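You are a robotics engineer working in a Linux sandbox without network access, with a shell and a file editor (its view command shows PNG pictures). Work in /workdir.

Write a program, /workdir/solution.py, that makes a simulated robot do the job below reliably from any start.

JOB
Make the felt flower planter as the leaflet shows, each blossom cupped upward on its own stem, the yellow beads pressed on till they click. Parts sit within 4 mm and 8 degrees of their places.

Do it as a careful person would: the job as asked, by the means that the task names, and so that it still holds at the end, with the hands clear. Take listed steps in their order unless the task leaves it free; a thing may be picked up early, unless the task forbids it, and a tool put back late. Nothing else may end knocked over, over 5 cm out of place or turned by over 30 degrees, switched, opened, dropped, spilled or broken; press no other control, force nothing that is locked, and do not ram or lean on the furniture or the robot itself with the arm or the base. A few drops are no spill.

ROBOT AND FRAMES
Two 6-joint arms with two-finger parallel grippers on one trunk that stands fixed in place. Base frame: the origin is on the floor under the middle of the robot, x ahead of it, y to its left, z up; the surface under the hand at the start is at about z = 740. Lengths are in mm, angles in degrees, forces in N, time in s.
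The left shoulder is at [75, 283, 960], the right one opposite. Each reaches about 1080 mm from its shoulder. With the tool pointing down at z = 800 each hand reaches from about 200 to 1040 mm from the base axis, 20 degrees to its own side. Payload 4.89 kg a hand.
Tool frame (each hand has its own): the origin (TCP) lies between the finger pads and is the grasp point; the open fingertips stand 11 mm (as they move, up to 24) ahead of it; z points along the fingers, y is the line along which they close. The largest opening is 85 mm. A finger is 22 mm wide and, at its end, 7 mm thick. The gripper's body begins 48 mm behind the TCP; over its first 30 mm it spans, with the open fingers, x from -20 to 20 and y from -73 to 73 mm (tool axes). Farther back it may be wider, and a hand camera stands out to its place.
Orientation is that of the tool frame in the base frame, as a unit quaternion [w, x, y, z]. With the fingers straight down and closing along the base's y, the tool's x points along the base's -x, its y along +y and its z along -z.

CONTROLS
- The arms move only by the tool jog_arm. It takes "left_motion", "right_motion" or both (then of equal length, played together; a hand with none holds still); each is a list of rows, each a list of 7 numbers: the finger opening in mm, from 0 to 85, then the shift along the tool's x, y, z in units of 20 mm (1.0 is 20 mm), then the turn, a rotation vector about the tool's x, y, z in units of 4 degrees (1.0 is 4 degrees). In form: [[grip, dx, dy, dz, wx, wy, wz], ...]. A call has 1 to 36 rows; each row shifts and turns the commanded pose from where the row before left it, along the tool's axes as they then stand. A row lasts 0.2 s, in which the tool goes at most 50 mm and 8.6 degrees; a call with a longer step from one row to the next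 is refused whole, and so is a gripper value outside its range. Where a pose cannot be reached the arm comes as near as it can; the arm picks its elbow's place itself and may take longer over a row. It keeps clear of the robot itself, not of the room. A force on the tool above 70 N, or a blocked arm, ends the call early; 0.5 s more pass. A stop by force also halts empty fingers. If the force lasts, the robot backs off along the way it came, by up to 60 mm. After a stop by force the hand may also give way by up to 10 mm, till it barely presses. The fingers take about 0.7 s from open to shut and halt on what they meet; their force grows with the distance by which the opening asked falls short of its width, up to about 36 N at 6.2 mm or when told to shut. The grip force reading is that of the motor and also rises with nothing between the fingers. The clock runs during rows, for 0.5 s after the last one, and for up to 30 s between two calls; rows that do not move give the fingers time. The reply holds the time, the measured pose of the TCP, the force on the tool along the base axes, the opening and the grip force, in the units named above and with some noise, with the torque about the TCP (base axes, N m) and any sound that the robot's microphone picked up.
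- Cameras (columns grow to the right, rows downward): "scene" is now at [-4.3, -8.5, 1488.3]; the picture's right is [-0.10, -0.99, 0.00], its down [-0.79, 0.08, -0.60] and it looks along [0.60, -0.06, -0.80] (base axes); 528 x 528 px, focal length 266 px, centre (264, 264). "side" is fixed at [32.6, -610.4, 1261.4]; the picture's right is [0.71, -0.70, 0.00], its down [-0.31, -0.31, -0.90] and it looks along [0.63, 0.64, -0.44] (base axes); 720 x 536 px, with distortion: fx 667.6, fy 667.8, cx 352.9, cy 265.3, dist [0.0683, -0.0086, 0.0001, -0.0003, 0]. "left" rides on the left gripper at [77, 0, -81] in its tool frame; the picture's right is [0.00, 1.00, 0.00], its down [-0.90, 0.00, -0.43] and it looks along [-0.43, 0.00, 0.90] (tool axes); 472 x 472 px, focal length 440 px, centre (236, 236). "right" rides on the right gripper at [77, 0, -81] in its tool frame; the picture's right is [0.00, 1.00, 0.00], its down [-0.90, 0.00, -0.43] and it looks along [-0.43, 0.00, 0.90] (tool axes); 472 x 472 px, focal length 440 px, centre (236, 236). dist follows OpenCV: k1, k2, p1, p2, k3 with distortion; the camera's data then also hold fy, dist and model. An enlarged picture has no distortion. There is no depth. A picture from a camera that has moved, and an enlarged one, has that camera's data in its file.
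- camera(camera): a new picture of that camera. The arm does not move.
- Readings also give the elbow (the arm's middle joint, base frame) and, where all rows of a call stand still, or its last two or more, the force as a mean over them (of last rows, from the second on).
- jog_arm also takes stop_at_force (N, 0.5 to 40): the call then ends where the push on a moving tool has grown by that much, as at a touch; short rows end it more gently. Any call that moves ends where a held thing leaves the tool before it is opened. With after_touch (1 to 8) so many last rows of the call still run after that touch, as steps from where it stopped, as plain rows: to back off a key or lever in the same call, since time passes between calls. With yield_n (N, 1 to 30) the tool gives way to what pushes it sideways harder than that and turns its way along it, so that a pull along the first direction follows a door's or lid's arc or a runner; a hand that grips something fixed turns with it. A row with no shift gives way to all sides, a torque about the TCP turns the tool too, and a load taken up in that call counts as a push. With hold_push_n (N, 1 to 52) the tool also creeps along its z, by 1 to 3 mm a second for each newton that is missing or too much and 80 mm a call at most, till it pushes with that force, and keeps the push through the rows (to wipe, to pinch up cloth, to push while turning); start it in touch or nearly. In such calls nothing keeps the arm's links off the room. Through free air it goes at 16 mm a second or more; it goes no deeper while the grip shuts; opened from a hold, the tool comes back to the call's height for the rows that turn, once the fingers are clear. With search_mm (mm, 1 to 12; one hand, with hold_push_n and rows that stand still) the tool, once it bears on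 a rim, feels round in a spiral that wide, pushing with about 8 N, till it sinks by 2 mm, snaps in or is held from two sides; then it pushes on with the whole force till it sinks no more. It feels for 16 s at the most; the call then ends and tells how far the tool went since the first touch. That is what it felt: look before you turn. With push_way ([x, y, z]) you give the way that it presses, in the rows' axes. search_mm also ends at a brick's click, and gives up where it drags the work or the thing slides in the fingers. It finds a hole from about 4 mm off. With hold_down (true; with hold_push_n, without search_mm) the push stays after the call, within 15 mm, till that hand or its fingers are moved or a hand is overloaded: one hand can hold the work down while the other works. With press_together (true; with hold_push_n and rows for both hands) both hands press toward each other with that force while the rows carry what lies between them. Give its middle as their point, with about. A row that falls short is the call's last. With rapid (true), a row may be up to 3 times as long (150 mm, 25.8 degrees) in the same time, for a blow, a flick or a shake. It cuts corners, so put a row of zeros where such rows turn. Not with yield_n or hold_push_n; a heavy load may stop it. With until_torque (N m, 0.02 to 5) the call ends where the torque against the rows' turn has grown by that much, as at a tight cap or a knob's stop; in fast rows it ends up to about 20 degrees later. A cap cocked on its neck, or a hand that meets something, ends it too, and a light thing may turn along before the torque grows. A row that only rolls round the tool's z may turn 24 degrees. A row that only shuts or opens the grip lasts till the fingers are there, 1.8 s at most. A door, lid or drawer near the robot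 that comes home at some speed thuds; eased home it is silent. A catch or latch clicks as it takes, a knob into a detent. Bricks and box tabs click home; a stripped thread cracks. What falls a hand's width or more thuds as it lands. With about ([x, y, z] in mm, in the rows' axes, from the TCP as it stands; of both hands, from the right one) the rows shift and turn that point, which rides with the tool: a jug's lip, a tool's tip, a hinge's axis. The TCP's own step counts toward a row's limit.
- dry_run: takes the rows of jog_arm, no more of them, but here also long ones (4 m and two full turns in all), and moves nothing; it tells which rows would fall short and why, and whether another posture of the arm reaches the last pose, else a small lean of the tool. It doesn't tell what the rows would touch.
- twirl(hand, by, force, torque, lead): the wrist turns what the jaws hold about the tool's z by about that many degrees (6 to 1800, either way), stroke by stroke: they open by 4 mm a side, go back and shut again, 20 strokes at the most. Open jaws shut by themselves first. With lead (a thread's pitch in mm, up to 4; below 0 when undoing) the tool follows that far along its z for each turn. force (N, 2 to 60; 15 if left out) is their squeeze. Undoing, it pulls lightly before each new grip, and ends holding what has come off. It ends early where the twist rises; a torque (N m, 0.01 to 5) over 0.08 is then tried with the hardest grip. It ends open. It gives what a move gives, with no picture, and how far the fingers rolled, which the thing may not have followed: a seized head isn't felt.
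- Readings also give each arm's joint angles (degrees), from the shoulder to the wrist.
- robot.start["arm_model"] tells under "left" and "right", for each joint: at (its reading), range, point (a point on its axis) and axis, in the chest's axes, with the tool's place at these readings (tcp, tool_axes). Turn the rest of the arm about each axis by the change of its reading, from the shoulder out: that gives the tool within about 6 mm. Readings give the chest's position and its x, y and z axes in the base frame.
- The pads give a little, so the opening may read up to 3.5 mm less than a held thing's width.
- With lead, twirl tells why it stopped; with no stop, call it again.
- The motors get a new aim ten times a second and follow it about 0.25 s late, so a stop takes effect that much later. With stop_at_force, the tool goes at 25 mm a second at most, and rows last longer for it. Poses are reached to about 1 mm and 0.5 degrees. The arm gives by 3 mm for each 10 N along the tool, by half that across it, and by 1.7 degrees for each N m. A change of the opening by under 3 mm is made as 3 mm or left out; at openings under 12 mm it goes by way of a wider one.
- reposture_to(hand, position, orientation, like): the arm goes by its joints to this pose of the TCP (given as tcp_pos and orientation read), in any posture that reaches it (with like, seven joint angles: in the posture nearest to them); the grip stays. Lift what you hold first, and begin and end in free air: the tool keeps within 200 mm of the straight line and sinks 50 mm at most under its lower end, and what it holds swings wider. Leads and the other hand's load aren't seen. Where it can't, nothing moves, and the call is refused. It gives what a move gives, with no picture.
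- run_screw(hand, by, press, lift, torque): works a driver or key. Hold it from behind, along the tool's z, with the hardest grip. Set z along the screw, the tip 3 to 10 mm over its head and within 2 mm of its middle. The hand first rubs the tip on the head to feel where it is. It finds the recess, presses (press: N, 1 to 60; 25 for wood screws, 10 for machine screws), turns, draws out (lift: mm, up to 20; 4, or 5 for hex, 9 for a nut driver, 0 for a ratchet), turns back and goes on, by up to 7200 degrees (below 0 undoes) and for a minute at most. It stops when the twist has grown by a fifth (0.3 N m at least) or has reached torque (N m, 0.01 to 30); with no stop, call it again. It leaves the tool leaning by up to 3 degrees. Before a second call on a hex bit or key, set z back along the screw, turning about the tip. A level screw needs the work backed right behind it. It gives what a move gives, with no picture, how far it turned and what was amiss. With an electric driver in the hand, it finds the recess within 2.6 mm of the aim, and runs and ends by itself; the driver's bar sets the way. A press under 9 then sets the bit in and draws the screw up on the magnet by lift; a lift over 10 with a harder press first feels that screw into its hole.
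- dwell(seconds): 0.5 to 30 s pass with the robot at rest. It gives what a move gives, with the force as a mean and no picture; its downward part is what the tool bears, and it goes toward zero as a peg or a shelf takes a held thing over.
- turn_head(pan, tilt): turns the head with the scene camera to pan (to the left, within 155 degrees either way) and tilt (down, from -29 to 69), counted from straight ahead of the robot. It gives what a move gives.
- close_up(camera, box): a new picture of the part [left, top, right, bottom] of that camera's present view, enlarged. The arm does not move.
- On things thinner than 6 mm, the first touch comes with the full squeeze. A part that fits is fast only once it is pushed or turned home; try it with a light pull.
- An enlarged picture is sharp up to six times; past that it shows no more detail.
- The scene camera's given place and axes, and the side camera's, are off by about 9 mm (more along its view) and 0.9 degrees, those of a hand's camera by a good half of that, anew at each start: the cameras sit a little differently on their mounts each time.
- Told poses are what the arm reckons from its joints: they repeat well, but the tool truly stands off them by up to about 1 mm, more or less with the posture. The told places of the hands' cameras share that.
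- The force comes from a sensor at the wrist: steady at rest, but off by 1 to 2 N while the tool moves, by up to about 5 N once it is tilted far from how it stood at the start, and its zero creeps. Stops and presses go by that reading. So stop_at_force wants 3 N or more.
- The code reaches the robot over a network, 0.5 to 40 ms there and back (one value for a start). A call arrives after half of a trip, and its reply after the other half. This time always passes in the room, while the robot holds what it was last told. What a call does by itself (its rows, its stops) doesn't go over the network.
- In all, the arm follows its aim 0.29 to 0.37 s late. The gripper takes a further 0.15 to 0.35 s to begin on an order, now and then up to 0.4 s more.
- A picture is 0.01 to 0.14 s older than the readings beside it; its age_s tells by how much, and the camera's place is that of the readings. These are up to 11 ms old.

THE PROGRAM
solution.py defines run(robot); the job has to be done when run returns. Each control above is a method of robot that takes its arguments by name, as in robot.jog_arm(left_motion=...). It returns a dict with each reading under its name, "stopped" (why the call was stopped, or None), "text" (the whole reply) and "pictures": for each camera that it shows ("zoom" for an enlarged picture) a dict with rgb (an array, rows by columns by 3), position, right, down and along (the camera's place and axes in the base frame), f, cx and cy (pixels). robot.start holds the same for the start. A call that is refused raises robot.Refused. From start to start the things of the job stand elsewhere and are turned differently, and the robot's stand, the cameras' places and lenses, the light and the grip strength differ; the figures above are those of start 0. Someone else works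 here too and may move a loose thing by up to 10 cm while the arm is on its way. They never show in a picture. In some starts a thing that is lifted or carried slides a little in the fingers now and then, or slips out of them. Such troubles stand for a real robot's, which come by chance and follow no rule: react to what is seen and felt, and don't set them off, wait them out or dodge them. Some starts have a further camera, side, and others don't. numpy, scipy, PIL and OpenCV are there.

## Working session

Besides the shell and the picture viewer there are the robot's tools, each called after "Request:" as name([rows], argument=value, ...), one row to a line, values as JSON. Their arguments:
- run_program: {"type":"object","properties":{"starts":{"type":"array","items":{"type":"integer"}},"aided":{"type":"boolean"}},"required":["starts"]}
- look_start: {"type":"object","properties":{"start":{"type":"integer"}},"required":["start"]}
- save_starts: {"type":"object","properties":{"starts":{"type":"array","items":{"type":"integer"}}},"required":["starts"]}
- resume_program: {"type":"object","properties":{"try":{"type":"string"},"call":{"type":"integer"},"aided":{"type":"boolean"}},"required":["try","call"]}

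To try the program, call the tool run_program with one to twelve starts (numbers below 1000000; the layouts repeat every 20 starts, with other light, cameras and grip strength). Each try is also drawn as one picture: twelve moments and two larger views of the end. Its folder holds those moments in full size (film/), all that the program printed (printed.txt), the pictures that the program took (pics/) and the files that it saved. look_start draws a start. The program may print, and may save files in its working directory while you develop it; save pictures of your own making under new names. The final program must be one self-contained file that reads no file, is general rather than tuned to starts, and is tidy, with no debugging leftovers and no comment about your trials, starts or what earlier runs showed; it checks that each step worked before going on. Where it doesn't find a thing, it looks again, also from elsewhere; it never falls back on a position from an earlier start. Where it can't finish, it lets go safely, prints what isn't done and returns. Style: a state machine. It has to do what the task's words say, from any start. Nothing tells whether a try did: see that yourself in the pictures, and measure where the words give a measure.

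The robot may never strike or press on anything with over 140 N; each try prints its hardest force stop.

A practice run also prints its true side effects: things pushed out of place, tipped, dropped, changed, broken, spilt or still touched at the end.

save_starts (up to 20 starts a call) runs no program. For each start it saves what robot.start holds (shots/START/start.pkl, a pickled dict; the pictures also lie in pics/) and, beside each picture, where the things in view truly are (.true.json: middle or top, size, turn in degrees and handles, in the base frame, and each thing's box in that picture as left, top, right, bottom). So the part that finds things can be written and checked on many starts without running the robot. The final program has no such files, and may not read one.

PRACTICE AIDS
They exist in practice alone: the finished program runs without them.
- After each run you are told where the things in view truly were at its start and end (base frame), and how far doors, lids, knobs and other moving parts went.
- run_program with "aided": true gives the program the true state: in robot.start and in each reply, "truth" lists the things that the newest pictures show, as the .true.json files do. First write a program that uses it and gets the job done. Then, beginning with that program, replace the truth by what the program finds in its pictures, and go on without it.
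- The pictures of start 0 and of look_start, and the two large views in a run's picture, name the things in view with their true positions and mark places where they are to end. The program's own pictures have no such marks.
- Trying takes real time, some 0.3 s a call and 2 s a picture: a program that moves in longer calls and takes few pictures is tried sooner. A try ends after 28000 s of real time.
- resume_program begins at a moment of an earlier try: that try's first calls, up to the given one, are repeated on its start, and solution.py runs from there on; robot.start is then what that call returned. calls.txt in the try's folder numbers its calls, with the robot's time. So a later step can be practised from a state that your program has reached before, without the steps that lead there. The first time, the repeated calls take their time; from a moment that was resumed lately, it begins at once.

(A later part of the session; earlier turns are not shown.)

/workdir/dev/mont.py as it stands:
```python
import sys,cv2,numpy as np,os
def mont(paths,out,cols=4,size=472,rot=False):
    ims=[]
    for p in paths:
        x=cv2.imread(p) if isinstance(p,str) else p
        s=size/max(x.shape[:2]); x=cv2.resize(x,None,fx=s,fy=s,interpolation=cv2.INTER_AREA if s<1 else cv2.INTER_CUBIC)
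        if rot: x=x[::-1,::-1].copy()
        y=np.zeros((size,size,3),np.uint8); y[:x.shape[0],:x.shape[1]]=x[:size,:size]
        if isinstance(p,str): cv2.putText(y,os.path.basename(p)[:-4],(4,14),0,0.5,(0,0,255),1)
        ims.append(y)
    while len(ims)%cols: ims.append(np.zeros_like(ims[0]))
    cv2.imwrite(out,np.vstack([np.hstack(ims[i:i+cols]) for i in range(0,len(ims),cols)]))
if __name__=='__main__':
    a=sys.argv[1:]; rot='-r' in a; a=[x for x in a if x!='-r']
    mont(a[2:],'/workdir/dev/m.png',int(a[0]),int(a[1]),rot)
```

```bash
cd /workdir; cat src/g_job.py
```

```text
# ---------------------------------------------------------------------------------------------
# The job, as a state machine
# ---------------------------------------------------------------------------------------------

TRIES = 14
TOUCH = 4.0
LOOK_HEIGHT = 55.0
# By how much the opening asked falls short of a part's width; a leaf gives most.
SQUEEZE = {'leaf': 8.5, 'stem': 5.5, 'large': 5.5, 'small': 5.5, 'bead': 5.5}
PRESS_FORCES = (16, 24, 32, 42, 52)
# Fingers that hold a small blossom or a bead would bear on the cup below before the part is home.
LEFT_SHORT = {'small': 2.5, 'bead': 6.0}
# How far back from its hole or pin, and how far above it, a part is held for aiming.
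HOVER = {'leaf': (12, 31), 'stem': (12, 25), 'large': (28, 30), 'small': (22, 26), 'bead': (12, 18)}
# Where to try next, along the tool's x and y, after a part has missed its hole or pin.
NUDGES = ((0, 0), (0, 0), (-1.5, 0), (1.5, 0), (0, 1.5), (0, -1.5))

# A stance is the tool's (yaw, tilt). Of a group of them, the first that is clear and within reach is taken.
# Calibration: where along the planter the camera is aimed, from how far, and in which stances.
CALIBRATION_VIEWS = ((0, 300, ((0, 0), (0, -12), (0, 12))),
                     (-50, 190, ((85, 0), (85, -12), (85, 12), (85, 24))),
                     (-70, 190, ((0, 25), (40, 25), (-40, 25), (0, 12), (0, 0))),
                     (70, 190, ((0, -22), (-40, -22), (40, -22), (0, -12))),
                     (50, 190, ((-85, 0), (-85, -12), (-85, 12), (-85, 24))))
SURVEY_STANCES = (((0, 10), (0, 0), (0, -12), (0, 20)), ((90, 15), (-90, 15), (60, 0), (-60, 0)))
SIDE_STANCES = (((75, 0), (55, 0), (100, 10)), ((-75, 0), (-55, 0), (-100, 10)),
                ((0, -5), (0, 8), (0, -15)), ((0, 45), (0, 32), (150, 5), (-150, 5)))
# Middles of the survey pictures and spots for setting things down, in the kit's frame.
SURVEY = ((60, -220), (60, 30), (40, -450), (-140, -220), (40, 260), (-140, 30), (-140, -450), (-140, 260), (40, 480))
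SPARE_SPOTS = [(x, y) for x in (-135, -180) for y in range(-280, 281, 40)]


class State(Enum):
    FIND_KIT = auto()
    CALIBRATE = auto()
    CHOOSE = auto()
    SEARCH = auto()
    LOCATE = auto()
    PUSH = auto()
    PICK = auto()
    SET_DOWN = auto()
    LOWER = auto()
    AIM = auto()
    FEEL = auto()
    INSERT = auto()
    PRESS = auto()
    VERIFY = auto()
    RECOVER = auto()
    CHECK = auto()
    FINISH = auto()
    END = auto()


class Job:
    """Each state is the method of its name, which returns the next state."""

    def __init__(self, robot):
        self.robot = robot
        self.arms = [Arm(robot, 'right'), Arm(robot, 'left')]
        self.parts = parts_in_order()
        self.kit = self.leaflet = self.part = self.plan = self.entry = None
        self.tries = Counter()      # for each part, how often it had to be tried afresh or set aside
        self.misses = 0             # how often aiming or fitting has failed in the present grip
        self.felt = []              # where the fingertips met something unforeseen

    def run(self):
        state = State.FIND_KIT
        while state is not State.END:
            try:
                state = getattr(self, state.name.lower())()
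            except (Trouble, self.robot.Refused) as trouble:
                print(f'{self.part or "kit"}: {trouble}')
                self.tries[self.part] += 1
                state = State.RECOVER if self.tries[self.part] < 2 * TRIES else State.END
        missing = [str(part) for part in self.parts if not part.done]
        print('Not done: ' + ', '.join(missing) if missing else 'The planter is finished.')

    # Moving and measuring ---------------------------------------------------------------------

    @property
    def arm(self):
        """The arm at work; the other one is parked."""
        return self.arms[0]

    def placed(self, *but):
        """The parts whose places are known and that aren't in the hand."""
        return [part for part in self.parts if part.frame is not None and part.rests != 'hand' and part not in but]

    def room(self, *without):
        return Room(self.kit, [part.points() for part in self.placed(*without)] + self.felt, self.leaflet)

    def go(self, arm, target):
        if arm is not self.arm:
            self.arm.follow(self.room().route(self.arm, self.arm.parking))
            self.arms.reverse()
        arm.follow(self.room().route(arm, target))

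    def face(self, point, distance, stances, arms=None):
        """Points a hand's camera at the point, from farther off if need be. Tells whether that could be done."""
        room = self.room()
        arms = arms or sorted(self.arms, key=lambda arm: length(point - place(arm.parking)) - 250 * (arm is self.arm))
        for farther, arm, (yaw, tilt) in itertools.product((0, 60, 120), arms, stances):
            tool = aimed(arm.mount, point, distance + farther, yaw, tilt)
            if room.for_arm(arm, tool) > 15 and room.reaches(arm, tool):
                self.go(arm, tool)
                return True
        return False

    def hiders(self, view, part, middle):
        """The hand, its load and what stands between the camera and the part's middle."""
        pieces = [piece for other in self.placed(part) for piece in other.pieces()]
        tops = [carry(self.kit, corners((*low[:2], high[2]), high)) for low, high in FIXTURES[:3]]
        return (self.arm.hiders() + [top for top in tops if top[0, 2] > middle[2]]
                + [piece for piece in pieces if view.depth(piece.mean(0)) < view.depth(middle) - 10])

    def measure(self, part, prior, spread, pivot=None, reach=4.0):
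        """Looks at a part that isn't in the hand and fits its pose."""
        shape = part.seen_shape()
        view = self.arm.look(carry(prior, shape.points), margin=reach + 3)
        hiders = self.hiders(view, part, carry(prior, shape.middle))
        return fit_shape([(view, hiders)], shape, prior, spread, pivot, reach=reach)

    def home(self, part, like=None):
        """The part's frame in its place, of its look-alike turns the one nearest to that of like."""
        home = self.kit @ part.goal
        if like is None:
            return home
        spin = heading(like) - heading(home)
        return home @ turn(Z * (spin - wrap(spin, part.period) if part.period else spin))

    def off_home(self, part):
        """How far the part is from its place: the larger shift of its two ends, and the turn."""
        home, ends = self.home(part, part.frame), np.outer((0, part.shape.top), Z)
        shifts = np.linalg.norm(carry(part.frame, ends) - carry(home, ends), axis=1)
        return shifts.max(), length(rotation_vector(inverse(home) @ part.frame))

    def let_go(self):
        arm = self.arm
        arm.load.frame, arm.load = arm.tool @ arm.hold, None
        arm.set_grip(self.plan.move.release)

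    # Getting ready ----------------------------------------------------------------------------

    def find_kit(self):
        for arm in self.arms:
            arm.move(arm.parking)
        for pan, tilt in ((0, 50), (25, 55), (-25, 55), (0, 35)):
            self.robot.turn_head(pan=pan, tilt=tilt)
            picture = self.robot.camera(camera='scene')['pictures']['scene']
            view = View(picture, told_frame(picture), light_cast(picture['rgb']))
            kit = match_kit(view, np.array([620.0, 0.0, 783.0]), (300, 400), 4)
            if kit is not None:
                box = view.box(carry(kit, corners((-90, -340, BOARD_TOP), (170, 340, 100))), 10)
                picture = self.robot.close_up(camera='scene', box=box)['pictures']['zoom']
                close = View(picture, told_frame(picture), view.cast)
                self.kit = match_kit(close, place(kit), (40, 40), 2)
            if self.kit is not None:
                sort_holders(close, self.kit, self.parts)
                self.leaflet = find_leaflet(view, self.kit)
                return State.CALIBRATE
        raise Trouble('the head camera does not see it')

    def shoot_holes(self, arm, view, kit):
        """Close pictures of the pairs of holes that the view shows, as (tool pose, view, eyelets) shots."""
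        fingers, shots = view.cover(arm.hiders()), []
        for column in range(4):
            rims = {number: carry(kit, ring(8) + HOLES[number]) for number in (column, column + 4)}
            pixels = {number: view.project(rim) for number, rim in rims.items()}
            numbers = [number for number, rim in pixels.items()
                       if view.shows(rim).all() and not view.lookup(fingers, rim).any()]
            if numbers:
                close = arm.look(np.vstack([rims[number] for number in numbers]))
                shots.append((arm.tool, close, eyelet_pixels(close, kit, numbers)))
        return shots

    def calibrate(self):
        """Finds how a hand's camera sits, and where the planter stands, from several views of the holes."""
        arm = next(arm for arm in self.arms if not arm.calibrated)
        kit, series = self.kit, []
        for y, distance, stances in CALIBRATION_VIEWS:
            if self.face(carry(kit, Y * y), distance, stances, [arm]):
                view = arm.look()
                matched = match_holes(view, kit, 25 if series else 50)
                if matched is not None:
                    kit = kit if series else matched
                    series.append(self.shoot_holes(arm, view, matched))
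        if sum(sum(len(eyelets) for _, _, eyelets in shots) > 1 for shots in series) < 4:
            raise Trouble(f'the {arm.name} camera does not see the holes well')
        mount, kit, error = solve_mount(sum(series, []), arm.mount, kit)
        if error > 0.8:
            raise Trouble(f'the views of the {arm.name} camera do not agree')
        arm.mount, arm.calibrated = mount, True
        if all(each.calibrated for each in self.arms):
            arm.bias = self.kit @ inverse(kit)
            arm.aim = arm.bias @ arm.aim
            return State.CHOOSE
        for part in self.placed():
            part.frame = kit @ inverse(self.kit) @ part.frame
        self.kit = kit
        return State.CALIBRATE

    # Finding a part ---------------------------------------------------------------------------

    def waiting(self):
        """The parts still to be fitted, without those that are given up and those that belong on top of them."""
        left = [part for part in self.parts if not part.done]
        given_up = [part for part in left if self.tries[part] > TRIES]
        return [part for part in left if not any(other is part or other.bears(part) for other in given_up)]

    def choose(self):
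        """A part whose place isn't known or that has fallen on fitted ones, else the leaflet's next.

        Beads that the flowers would shut in are set aside before the stems go in.
        """
        waiting = self.waiting()
        if not waiting:
            return State.FINISH
        lost = (part for part in waiting if part.frame is None)
        fallen = (part for part in waiting if part.frame is not None and part.rests == 'loose'
                  and any(other.rests == 'fitted' and other.gap_to(part) < 8 for other in self.parts))
        awkward = (part for part in waiting
                   if waiting[0].kind != 'leaf' and part.kind == 'bead' and not self.handy(part))
        part = self.part = next(itertools.chain(lost, fallen, awkward, waiting))
        if part.frame is None:
            return State.SEARCH
        if part.rests != 'fitted':
            return State.LOCATE
        self.face(part.middle(), 200, sum(SIDE_STANCES[2::-1], ()))
        return State.PRESS if part.kind == 'bead' and not part.clicked else State.VERIFY

    def handy(self, bead):
        """Whether the bead stands upright where it can be picked once the flowers are up."""
        if bead.rests == 'fitted':
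            return True
        flowers = [carry(self.home(part), part.shape.points) for part in self.parts]
        room = Room(self.kit, flowers + [part.points() for part in self.placed(bead)], Leaflet(end=self.leaflet.end))
        move = moves_upright(bead, self.home(bead))[0]
        stands = rate_stands(room, move.sources, move.hold, move.open + 4)
        return lean(bead.frame) < 10 and any(room.reaches_down(arm, tool) for _, tool, _ in stands for arm in self.arms)

    def search(self):
        """Looks where the part was last seen, then over the table, nearest first."""
        part = self.part
        alike = [other for other in self.parts if other.kind == 'bead'] if part.kind == 'bead' else [part]
        lost = [other for other in alike if other.frame is None]
        middles = [carry(self.kit, (x, y, BOARD_TOP)) for x, y in SURVEY]
        if part.last_seen is not None:
            last = np.r_[part.last_seen[:2], middles[0][2]]
            middles = sorted(middles + [last], key=lambda middle: length(middle - last))
        for stances, middle in itertools.product(SURVEY_STANCES, middles):
            for arm in self.arms:
                arm.grip = 85.0
            if self.face(middle, 380, stances):
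                sightings = self.sightings(self.arm.look(), part)
                for first in sorted(sightings, key=lambda each: length(each.spot - middle))[:len(lost) + 2]:
                    if lost and self.examine(lost[0], first):
                        self.found(lost.pop(0))
            if not lost:
                break
        if part.frame is None:
            raise Trouble('it is nowhere to be seen')
        return State.CHOOSE

    def found(self, part):
        """Tells from where a part was found whether it is in its place, or in some other hole, after all."""
        shift_off, turn_off = self.off_home(part)
        if shift_off < 7 and turn_off < 12:
            part.rests = 'fitted'
            part.done = part.clicked if part.kind == 'bead' else shift_off < 3.5 and turn_off < 6
        elif part.pegged and in_hole(self.kit, part.frame):
            part.rests = 'holder'

    def sightings(self, view, part):
        """The patches that may be the part; what seems to lie well behind the leaflet's foot is its print."""
        behind = replace(self.leaflet, foot=LEAFLET_FEET[-1] + 20)
        return [each for each in sightings_in(view, self.kit, part, self.placed(), self.arm.hiders())
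                if behind.gap(carry(inverse(self.kit), each.spot)) > 0]

    def sight(self, part, points, first):
        """The patch in a picture of the points that shows the same thing as the first sighting, or None."""
        view = self.arm.look(points, margin=0.7 * part.shape.size + 14)

        def mismatch(sighting):
            middle = crossing(first, sighting)
            height = middle[2] - first.spot[2]
            return first.misses(middle) + 0.01 * height if -20 < height < 200 else np.inf

        best = min(self.sightings(view, part), key=mismatch, default=None)
        if best is None or mismatch(best) > 3 + 0.15 * part.shape.size:
            return None
< truncated lines 291-382 >
... above it."""
        part, plan = self.part, self.plan = self.way_to(self.part)
        if plan is None:
            return State.PUSH
        plan.arm.grip = plan.move.open
        self.go(plan.arm, raised(plan.pick, LOOK_HEIGHT))
        rooted = part.pegged and part.rests != 'loose'
        turnable = bool(part.period) or 10 < lean(part.frame) < 170
        tilt = 0.0 if part.rests == 'loose' and lean(part.frame) < 3 else 1.5
        fit = self.measure(part, plan.source, (2, 2, 0.3, tilt, tilt, 5 * turnable), np.zeros(3) if rooted else None)
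        if not fit.good:
            part.lose()
            raise Trouble('it is not where it was')
        gripped = carry(inverse(plan.move.hold), Z * tip_reach(plan.move.width))
        yaw = rotation_vector(fit.frame @ inverse(plan.source))[2] * turnable
        stand = turn(Z * yaw) @ pose(axes=plan.source[:3, :3])
        moved = (carry(fit.frame, gripped) - carry(plan.source, gripped)) * (1, 1, 0)
        part.frame = plan.source = pose(carry(plan.source, gripped) + moved - carry(stand, gripped)) @ stand
        return State.PICK

    def push(self):
        """Pushes a part that no hand can take into the open, with the shut fingertips."""
        part, self.leaflet.foot = self.part, LEAFLET_FEET[1]
        way = plan_push(self.arms, part, self.room(part), self.tries[part]) if part.rests == 'loose' else None
        self.felt = []
        if way is None:
            raise Trouble('neither hand can get at it')
        arm, (over_start, start, end, over_end) = way
        self.tries[part] += 1
        arm.set_grip(0)
        self.go(arm, over_start)
        arm.move(start, 5, TOUCH)
        if arm.tool[2, 3] < start[2, 3] + 2:
            arm.move(raised(end, arm.aim[2, 3] - start[2, 3]), 5, 2 * TOUCH)
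        arm.move(pose(place(over_end) - place(end)) @ arm.aim, 10)
        part.lose()
        return State.CHOOSE

    def pick(self):
        arm, part, plan = self.arm, self.part, self.plan
        # Where the pads have only a low rim to meet, their tips go right down to the surface.
        down = raised(plan.pick, -0.8 * (part.rests == 'loose' and part.kind != 'bead'))
        over = raised(down, arm.aim[2, 3] - down[2, 3])
        if arm.follow(between(arm.aim, over, 5) + between(over, down, 5), TOUCH) and arm.tool[2, 3] > down[2, 3] + 3:
            self.felt.append(arm.fingertips())
            raise Trouble('the fingers met something on the way down')
        arm.set_grip(plan.move.width - SQUEEZE[part.kind])
        if not arm.squeezing or arm.opening > plan.move.width + 3:
            raise Trouble(f'the fingers closed to {arm.opening} mm')
        if part.kind == 'bead' and arm.opening < plan.move.width - 1.5:
            part.frame = raised(part.frame, -2.5)
            raise Trouble('the fingers have only its top')
        arm.load, arm.width, arm.hold = part, plan.move.width, inverse(arm.tool) @ part.frame
        arm.hold[1, 3] = plan.move.hold[1, 3]
        part.rests, self.misses, self.felt = 'hand', 0, []
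        arm.move(raised(arm.aim, part.travel + 10), 10)
        return State.AIM if plan.move.home else State.SET_DOWN

    def set_down(self):
        """Carries the held part to a spare spot, from where it is taken afresh."""
        arm, part = self.arm, self.part
        self.tries[part] += 1
        if self.misses:
            part.frame = arm.tool @ arm.hold
            held = Move([raised(part.frame, 60)], [], arm.hold, arm.width)
            plan = Planner([arm], self.room(), self.room()).best(moves_aside(part, [held], self.spare_spots(part)))
            if plan is None:
                return State.LOWER
            self.plan = plan
        self.go(arm, raised(self.plan.goal @ inverse(arm.hold), 15))
        return State.LOWER

    def lower(self):
        """Lowers the held part till it rests on something, and lets go."""
        arm, part = self.arm, self.part
        points = np.vstack([carry(arm.hold, part.shape.points), hand_model(round(arm.width))[1]])
        room, resting = self.room(), raised(arm.aim, -heights(self.kit, carry(arm.aim, points)).min() - 0.3)
        with suppress(Trouble):
            arm.follow(list(itertools.takewhile(lambda tool: room.reaches(arm, tool), between(arm.aim, resting, 3)))
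                       or [arm.aim], TOUCH)
        self.let_go()
        part.lose()
        arm.move(arm.aim @ shift(z=-50), 15)
        return State.CHOOSE

    # Fitting a part ---------------------------------------------------------------------------

    def aim(self):
        """Holds the part over its hole or pin, and measures both."""
        arm, part = self.arm, self.part
        self.entry = pose(carry(self.home(part), Z * part.travel), self.plan.goal[:3, :3])
        hover, room = hovering(self.entry @ inverse(arm.hold), *HOVER[part.kind]), self.room()
        hovers = [raised(hover, by) for by in range(3 * self.misses, 80, 8)]
        self.go(arm, next((tool for tool in hovers if room.for_arm(arm, tool) > 8), hovers[0]))
        view = self.measure_load()
        if part.pegged and (view is None or self.misses or lean(arm.tool) < 160):
            return State.FEEL
        if view is None:
            raise Trouble('it is not where it was in the fingers')
        return State.INSERT

    def feel(self):
        """Measures again with the part's foot resting beside its hole: one picture can't tell a swing from a slide."""
        arm = self.arm
        way = place(hovering(pose(place(self.entry), arm.aim[:3, :3]), 12, 0)) - place(arm.aim @ arm.hold)
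        arm.move(pose(way * (1, 1, 0)) @ arm.aim)
        if not arm.move(raised(arm.aim, way[2] - 8), 2, TOUCH):
            raise Trouble('its foot has not met the planter')
        self.note_touch()
        view = self.measure_load()
        if view is None:
            raise Trouble('it is not where it was in the fingers')
        frame = arm.tool @ arm.hold
        foot = view.on_level(foot_pixel(view, self.part.shape, frame, arm.finger_fronts()), self.entry[2, 3])
        pivot = carry(frame, Z * max(inverse(arm.hold)[2, 3], 40))
        arm.hold = inverse(arm.tool) @ pose(foot, (swing(frame[:3, 2], pivot - foot) @ frame)[:3, :3])
        arm.move(raised(arm.aim, 12))
        return State.INSERT

    def note_touch(self):
        """The foot's touch at the entry's height tells how far the part has slid."""
        hold = self.plan.move.hold
        self.arm.hold = hold @ shift(z=self.entry[2, 3] - (self.arm.tool @ hold)[2, 3])

    def measure_load(self):
        """Measures the part in the hand, and its hole or pin, in one picture. Returns that, if it shows the part."""
        arm = self.arm
        shapes = self.part.held_shapes(arm.hold[1, :3], arm.opening / arm.width)
        foot = carry(arm.tool @ arm.hold, shapes[0].points[shapes[0].points[:, 2] < 80])
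        view = arm.look(np.vstack([foot, carry(self.entry, lathe((0, 8), (-12, 8)))]), 6 + 14 * min(self.misses, 2))
        fit = self.fit_held(view, shapes)
        if not fit.good:
            arm.hold = self.plan.move.hold
            return None
        arm.hold = inverse(arm.tool) @ fit.frame
        self.entry[:2, 3] = self.find_mouth(view)[:2]
        return view

    def fit_held(self, view, shapes):
        """Fits the part in the fingers, where it may have swung about the pads."""
        arm, part = self.arm, self.part
        pads = arm.tool @ shift(z=tip_reach(arm.width) - 5)
        spread = 1.5, 0.5, 1.0 if part.blossom else 0.1, 1.0, 3.0, 2.0 * bool(part.period)
        swings = np.arange(-25, 25, 0.2) if part.kind == 'stem' else (0, -5, 5, -10, 10, -16, 16, -24, 24)
        priors = [pads @ turn(Y * by) @ inverse(pads) @ arm.tool @ arm.hold for by in swings]
        if part.kind == 'stem':
            priors = ending_at_foot(view, priors, arm.tool[:3, 1])
        best = Fit(None)
        for prior, shape in itertools.product(priors, shapes):
            fit = fit_shape([(view, arm.finger_fronts())], shape, prior, spread,
                            carry(inverse(prior), place(pads)), arm.tool[:3, :3], reach=5)
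            best = fit if fit.share > best.share + 0.05 else best
            if best.share > 0.62:
                break
        return best

    def find_mouth(self, view):
        """Where the hole or the pin's top is. Both are known beforehand, so one that is hidden does no harm."""
        part, entry, hiders = self.part, self.entry, self.arm.hiders()
        if part.pegged:
            eyelet = eyelet_shape(part.column + 4 * (part.kind == 'stem'))
            fit = fit_shape([(view, hiders)], eyelet, entry, (1.5, 1.5, 0.1, 0, 0, 0), reach=3)
            return place(fit.frame if fit.good else entry)
        stem = next(stem for stem in self.parts if stem.kind == 'stem' and stem.column == part.column)
        shape = stem_shape(stem.sort, stem.shape.top - (45 if part.kind == 'large' else part.travel))
        fit = fit_shape([(view, hiders)], shape, self.home(stem), (0.3, 0.3, 0.2, 1.2, 1.2, 0), np.zeros(3), reach=6)
        if not fit.good and not self.misses:
            raise Trouble('its stem is not seen')
        return carry(fit.frame if fit.good else stem.frame, Z * stem.shape.top)

    def insert(self):
        arm, part = self.arm, self.part
        entry = self.entry if part.period else pose(place(self.entry)) @ turn(Z * heading(arm.tool @ arm.hold))
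        nudge = carry(turn(Z * yaw_of(arm.tool)), (*NUDGES[self.misses % len(NUDGES)], 0))
        at_mouth = pose(nudge) @ entry @ inverse(arm.hold)
        over, level = raised(at_mouth, 5), raised(at_mouth, arm.aim[2, 3] - at_mouth[2, 3])
        depth, arm.clicked = part.travel - LEFT_SHORT.get(part.kind, -1.0), False
        arm.move(level, 15)
        touched = arm.move(over, 4, TOUCH)
        if not touched:
            arm.settle(over, place(arm.hold))
            touched = arm.move(raised(arm.aim, at_mouth[2, 3] - depth - arm.aim[2, 3]), 2, TOUCH)
        reached = at_mouth[2, 3] - arm.tool[2, 3]
        if touched and reached < min(depth - 1, 4.5):
            if reached < -0.5:
                self.note_touch()
            raise Trouble(f'it stopped {depth - reached:.0f} mm short')
        # A stem that leans in its hole is drawn upright.
        upright = (place(self.home(part)) - place(entry)) * (1, 1, 0)
        if part.blossom and length(upright) > 1.2:
            arm.move(pose(upright) @ arm.aim, 1)
        self.let_go()
        part.rests, part.clicked = 'fitted', arm.clicked
        arm.move(raised(arm.aim, LOOK_HEIGHT), 20)
        if lean(arm.tool) < 165:
            return State.CHOOSE
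        return State.PRESS if part.kind == 'bead' and not part.clicked else State.VERIFY

    def press(self):
        """Pushes a bead home with the shut fingertips, harder and harder till it clicks."""
        arm, part = self.arm, self.part
        seat = carry(self.home(part), Z * 2.5)
        fit = self.measure(part, pose((*place(part.frame)[:2], seat[2])), (2, 2, 0.5, 2, 2, 0))
        if not fit.good:
            part.lose()
            raise Trouble('it has not stayed on its stem')
        part.frame, arm.clicked = fit.frame, False
        arm.set_grip(0)
        on_top = tool_pose(carry(part.frame, Z * BEAD_HEIGHT) + Z * tip_reach(0), yaw_of(arm.aim))
        arm.move(raised(on_top, 6))
        arm.move(raised(on_top, -8), 2, TOUCH)
        arm.press(PRESS_FORCES, on_top)
        part.clicked, arm.grip = arm.clicked, 30.0
        arm.move(raised(on_top, LOOK_HEIGHT - 10), 10)
        if not part.clicked:
            part.lose()
            raise Trouble('it has not clicked')
        return State.VERIFY

    def verify(self):
        """Checks that the part sits in its place. One that sits badly is taken out and fitted again."""
        part = self.part
        spread = (0.4, 0.4, 2, 2, 2, 6) if part.pegged else (2, 2, 1, 3, 3, 6)
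        fit = self.measure(part, self.home(part, part.frame), spread, np.zeros(3), reach=5)
        if not fit.good:
            part.lose()
            raise Trouble('it is not seen in its place')
        part.frame = fit.frame
        shift_off, turn_off = self.off_home(part)
        if part.kind != 'bead' and (shift_off > 3.5 or turn_off > 6):
            print(f'{part}: it is {shift_off:.0f} mm and {turn_off:.0f} degrees off')
            self.tries[part] += 1
            return State.LOCATE if self.tries[part] <= TRIES else State.CHOOSE
        part.done = True
        return State.CHOOSE

    # Ending and starting afresh ---------------------------------------------------------------

    def recover(self):
        arm = self.arm
        giving_up = self.tries[self.part] > TRIES
        if not all(each.calibrated for each in self.arms):
            self.kit = self.kit if any(each.calibrated for each in self.arms) or giving_up else None
            return State.FINISH if giving_up else State.FIND_KIT if self.kit is None else State.CALIBRATE
        if arm.load:
            with suppress(Trouble):
                arm.move(raised(arm.aim, 20), 10)
            if arm.squeezing:
                self.misses += 1
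                if self.plan.move.home and self.misses < len(NUDGES) and not giving_up:
                    return State.AIM
                return State.SET_DOWN if self.tries[self.part] < TRIES + 6 else State.LOWER
            self.note_fall()
        elif self.part.rests == 'loose' and self.tries[self.part] % 2 == 0:
            self.part.lose()
        if self.plan and arm.grip < self.plan.move.release:
            arm.set_grip(self.plan.move.release)
        with suppress(Trouble):
            arm.move(raised(arm.aim, 50), 15)
        return State.CHECK if self.felt and not giving_up else State.CHOOSE

    def check(self):
        """What the fingers met may be a part that has been moved, so those round about are looked at again."""
        met = self.felt[-1].mean(0)
        for other in self.placed(self.part):
            near = other.rests != 'fitted' and length(other.middle() - met) < 130
            if near and self.face(other.middle(), 240, sum(SURVEY_STANCES, ())):
                if not self.measure(other, other.frame, (2, 2, 1, 2, 2, 5), reach=6).good:
                    other.lose()
                    self.felt = []
        return State.CHOOSE

    def note_fall(self):
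        """The load has left the fingers. It is sought, and the parts that it may have hit are checked again."""
        arm, part = self.arm, self.part
        part.frame, arm.load = arm.tool @ arm.hold, None
        part.lose()
        uppermost = {(other.column, other.kind == 'leaf'): other for other in self.parts if other.done}
        for other in uppermost.values():
            if other.kind != 'bead' and length((other.middle() - part.last_seen)[:2]) < 90:
                other.done = False

    def finish(self):
        if self.kit is not None:
            self.arm.follow(self.room().route(self.arm, self.arm.parking))
        return State.END


def run(robot):
    Job(robot).run()
```

```bash
cd /workdir; sed -n 288,385p src/g_job.py; ls runs/029_start5 | sed -n '80,140p'
```

```text
        best = min(self.sightings(view, part), key=mismatch, default=None)
        if best is None or mismatch(best) > 3 + 0.15 * part.shape.size:
            return None
        best.hiders = self.hiders(view, part, crossing(first, best))
        return best

    def examine(self, part, first):
        """Finds the pose of what a distant sighting shows, from several sides. Tells whether it is the part."""
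        points, sightings = first.over_spot((0, 50, 150)), []
        near, far = sorted(SIDE_STANCES[:2], key=lambda stances: abs(stances[0][0] - yaw_of(self.arm.aim)))
        if self.tries[part] % 4 > 1:
            near, far = far, near
        for stances in (near, SIDE_STANCES[2], far, SIDE_STANCES[3]):
            if len(sightings) == (1 if part.kind == 'bead' else 3):
                break
            if not self.face(np.median(points, axis=0), 240, stances):
                continue
            seen = self.sight(part, points, first)
            if seen and len(points) > 1 and angle_between(seen.ray, first.ray) > 12:
                points = crossing(first, seen)[None]
                seen = self.sight(part, points, first)
            if seen and len(points) == 1:
                sightings.append(seen)
        if part.kind == 'bead' and sightings:
            middle = sightings[0].over_spot([points[0, 2] - sightings[0].spot[2]])[0]
            part.frame = self.bead_pose(part, sightings[0], middle)
        elif len(sightings) > 1:
            fit = fit_loose(sightings, self.kit, part)
            if fit.share > (0.35 if in_hole(self.kit, fit.frame) else 0.48):
                part.frame = settled(self.kit, part, fit.frame)
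        return part.frame is not None

    def bead_pose(self, bead, sighting, middle):
        """Fits the bead and looks at one of its ends to tell which has the hole."""
        fit = fit_bead(sighting, self.kit, bead, middle)
        if not fit.good:
            return None
        frame, along = hole_down(sighting.view, fit.frame), wrap(bearing(fit.frame[:3, 2]), 180)
        for yaw in (along, np.clip(wrap(along + 180), -150, 150)):
            if frame is None and self.face(middle, 190, ((yaw, -12), (yaw, -4))):
                view = self.arm.look(middle[None], margin=16)
                sights = [(view, self.hiders(view, bead, middle))]
                again = fit_shape(sights, bead.shape, fit.frame, (3, 3, 0.1, 2, 2, 8), reach=6)
                frame = hole_down(view, again.frame) if again.good else None
        return frame

    # Taking a part ----------------------------------------------------------------------------

    def spare_spots(self, part):
        """Free spots before the board; all but a bead go farther from its edge."""
        room = self.room(part)
        spots = [self.kit @ shift(x - 45 * (part.kind != 'bead'), y, TABLE_TOP) for x, y in SPARE_SPOTS]
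        spots = [spot for spot in spots if room.tree.query(place(spot))[0] > 50 + part.shape.size / 2]
        return sorted(spots, key=lambda spot: length(place(spot) - part.middle()))[:9:3]

    def options(self, part, room):
        """Lists of moves, the best first: straight to its place if its turn has come, else to a spare spot."""
        due = part is self.waiting()[0]
        home = raised(self.home(part), LEFT_SHORT.get(part.kind, 0))
        if due and lean(part.frame) < (20 if part.blossom else 10):
            yield moves_upright(part, home)
        moves = holds(part, room)
        if due and part.pegged:
            yield moves_tilted(part, moves, home)
        yield moves_aside(part, moves, self.spare_spots(part))

    def make_plan(self, part):
        """Allows less for the leaflet, and at last lets the fingers brush a cup under the part, till there is a way."""
        def cups_under(frame):
            return [other for other in self.placed(part)
                    if other.blossom and other.rests == 'fitted' and length(other.middle() - place(frame)) < 30]

        brushed = [[]] * len(LEAFLET_FEET) + [cups_under(part.frame)]
        for self.leaflet.foot, cups in zip(LEAFLET_FEET + LEAFLET_FEET[:1], brushed):
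            # The cup under a small blossom or a bead in its place is allowed for in LEFT_SHORT.
            put_room = self.room(part, *cups_under(self.home(part)))
            planner = Planner(self.arms, self.room(part, *cups), put_room, variety=max(self.tries[part] - 2, 0) / 2)
            for moves in self.options(part, planner.pick_room):
                if plan := planner.best(moves):
                    return plan
        return None

    def way_to(self, part):
        """The part and a plan for it, else a neighbour that is in the way and a plan for setting that aside."""
        if plan := self.make_plan(part):
            return part, plan
        neighbours = [other for other in self.placed(part) if other.rests != 'fitted' and other.gap_to(part) < 45]
        if neighbours and holds(part, self.room(part, *neighbours)):
            for neighbour in sorted(neighbours, key=part.gap_to):
                if plan := self.make_plan(neighbour):
                    return neighbour, plan
        return part, None

    def locate(self):
        """Plans the grasp, and measures the part again from just above it."""
        part, plan = self.part, self.plan = self.way_to(self.part)
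        if plan is None:
            return State.PUSH
051_search_view.png
052_search_view.pkl
052_search_view.png
053_search_view.pkl
053_search_view.png
054_locate.job
055_locate.jpg
055_locate.pkl
056_recover.job
057_search.job
058_search_view.pkl
058_search_view.png
059_search_view.pkl
059_search_view.png
060_search_view.pkl
060_search_view.png
061_locate.job
062_locate.jpg
063_set_down.job
064_search.job
065_search_view.pkl
065_search_view.png
066_search_view.pkl
066_search_view.png
067_search_view.pkl
067_search_view.png
068_locate.job
069_locate.jpg
070_search.job
071_search_view.pkl
071_search_view.png
072_search_view.pkl
072_search_view.png
073_search_view.pkl
073_search_view.png
074_locate.job
075_locate.jpg
076_set_down.job
077_search.job
078_search_view.pkl
078_search_view.png
079_search_view.pkl
079_search_view.png
080_search_view.pkl
080_search_view.png
081_locate.job
082_locate.jpg
083_search.job
084_search_view.pkl
084_search_view.png
085_search_view.pkl
085_search_view.png
086_search_view.pkl
086_search_view.png
087_search_view.pkl
087_search_view.png
088_search_view.pkl
088_search_view.png
089_search_view.pkl
089_search_view.png
090_search_view.pkl
```

```bash
cd /workdir; grep -n "examine\|DROP\|no clear" runs/029_start5/log.txt | awk '{print $2,$3,$4,$5,$6,$7,$8,$9,$10,$11,$12,$13}' | sed -n '20,200p' | awk 'NR%4==0' | head -40; grep -n "no clear" -B8 runs/029_start3/log.txt | cut -c1-200 | head -70
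```

```text
572.0 examine bead of flower 3 [ 869.35 -474.68 740.12] area 77
740.1 examine bead of flower 3 [ 872.04 -472.63 740.12] area 161
907.5 examine bead of flower 3 [ 872.16 -472.51 740.12] area 145
1077.0 examine bead of flower 3 [ 872.59 -472.23 740.12] area 161
1180.3 examine bead of flower 3 [ 867.69 -474.61 740.12] area 44
1344.7 examine bead of flower 3 [ 872.65 -472.79 740.12] area 154
1471.4 examine bead of flower 3 [ 869.8 -471.81 740.12] area 162
1622.4 DROP bead of flower 2 [ 773.44 -425.46 806.66]  
1650.9 examine bead of flower 3 [ 840.23 -405.75 740.12] area 168
1731.8 examine bead of flower 3 [ 871.33 -473.54 740.12] area 163
1792.5 examine bead of flower 3 [ 832.61 -407.66 740.12] area 179
1851.8 examine bead of flower 3 [ 838.02 -410.17 740.12] area 193
1945.8 examine bead of flower 3 [ 835.71 -408.67 740.12] area 181
1971.0 examine bead of flower 3 [ 840.51 -406.22 740.12] area 182
2056.4 examine bead of flower 3 [ 871.2 -473.75 740.12] area 162
2117.3 examine bead of flower 3 [ 832.71 -407.22 740.12] area 182
2182.8 examine bead of flower 3 [ 838.64 -409.98 740.12] area 170
2233.7 examine bead of flower 3 [ 868.8 -472.46 740.12] area 166
2296.4 examine bead of flower 3 [ 869. -474.68 740.12] area 77
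2389.6 examine bead of flower 3 [ 835.03 -408.43 740.12] area 172
2417.8 examine bead of flower 3 [ 840.99 -406.64 740.12] area 167
2502.8 examine bead of flower 3 [ 871.8 -474.07 740.12] area 163
2558.4 examine bead of flower 3 [ 869.34 -472.76 740.12] area 165
2624.3 examine bead of flower 3 [ 868.08 -475.02 740.12] area 58
2715.1 examine bead of flower 3 [ 835.49 -408.37 740.12] area 179
2743.9 examine bead of flower 3 [ 840.19 -406.24 740.12] area 185
2836.2 examine bead of flower 3 [ 871.48 -473.75 740.12] area 156
2892.1 examine bead of flower 3 [ 833.24 -407.75 740.12] area 188
2955.9 examine bead of flower 3 [ 838.47 -410. 740.12] area 192
3007.2 examine bead of flower 3 [ 869.55 -472.27 740.12] area 168
3070.9 examine bead of flower 3 [ 840.25 -407.83 740.12] area 154
3157.7 examine bead of flower 3 [ 871.61 -473.87 740.12] area 161
3216.5 examine bead of flower 3 [ 832.67 -407.78 740.12] area 190
3309.4 examine bead of flower 2 [ 868.24 -475.27 740.12] area 36
3468.1 examine bead of flower 2 [ 838.97 -410.03 740.12] area 190
3570.5 examine bead of flower 2 [ 840.61 -406.11 740.12] area 204
3731.0 examine bead of flower 2 [ 840.67 -405.82 740.12] area 172
3883.4 examine bead of flower 2 [ 837.78 -410.38 740.12] area 178
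4044.2 examine bead of flower 2 [ 839.54 -409.8 740.12] area 192
4132.1 examine bead of flower 2 [ 867.39 -475.23 740.12] area 36
```

```bash
cd /workdir; python3 dev/mont.py 3 480 runs/029_start5/08[4-9]_search_view.png; grep -n "clear" -B10 runs/029_start3/log.txt | cut -c1-200 | head -70; cat runs/029_start3/printed.txt | head -30
```

```text
HID small purple blossom of flower 2
bead of flower 1: it is not where it was
bead of flower 1: the fingers closed to 8.4 mm
bead of flower 1: the right arm has no clear way
DROP bead of flower 3
bead of flower 2: the right arm has no clear way
bead of flower 4: the right arm has no clear way
beads [(array([-134., -200.,  -36.]), 0), (array([-179.,  -79.,  -36.]), 0), (array([-135., -280.,  -36.]), 0), (array([-136.,    0.,  -36.]), 0)]
Not done: leaf of flower 1, leaf of flower 2, leaf of flower 3, leaf of flower 4, short stem of flower 1, short stem of flower 3, long stem of flower 2, long stem of flower 4, large purple blossom of flower 1, large blue blossom of flower 3, large pink blossom of flower 2, large white blossom of flower 4, small white blossom of flower 1, small pink blossom of flower 3, small purple blossom of flower 2, small blue blossom of flower 4, bead of flower 1, bead of flower 3, bead of flower 2, bead of flower 4
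```

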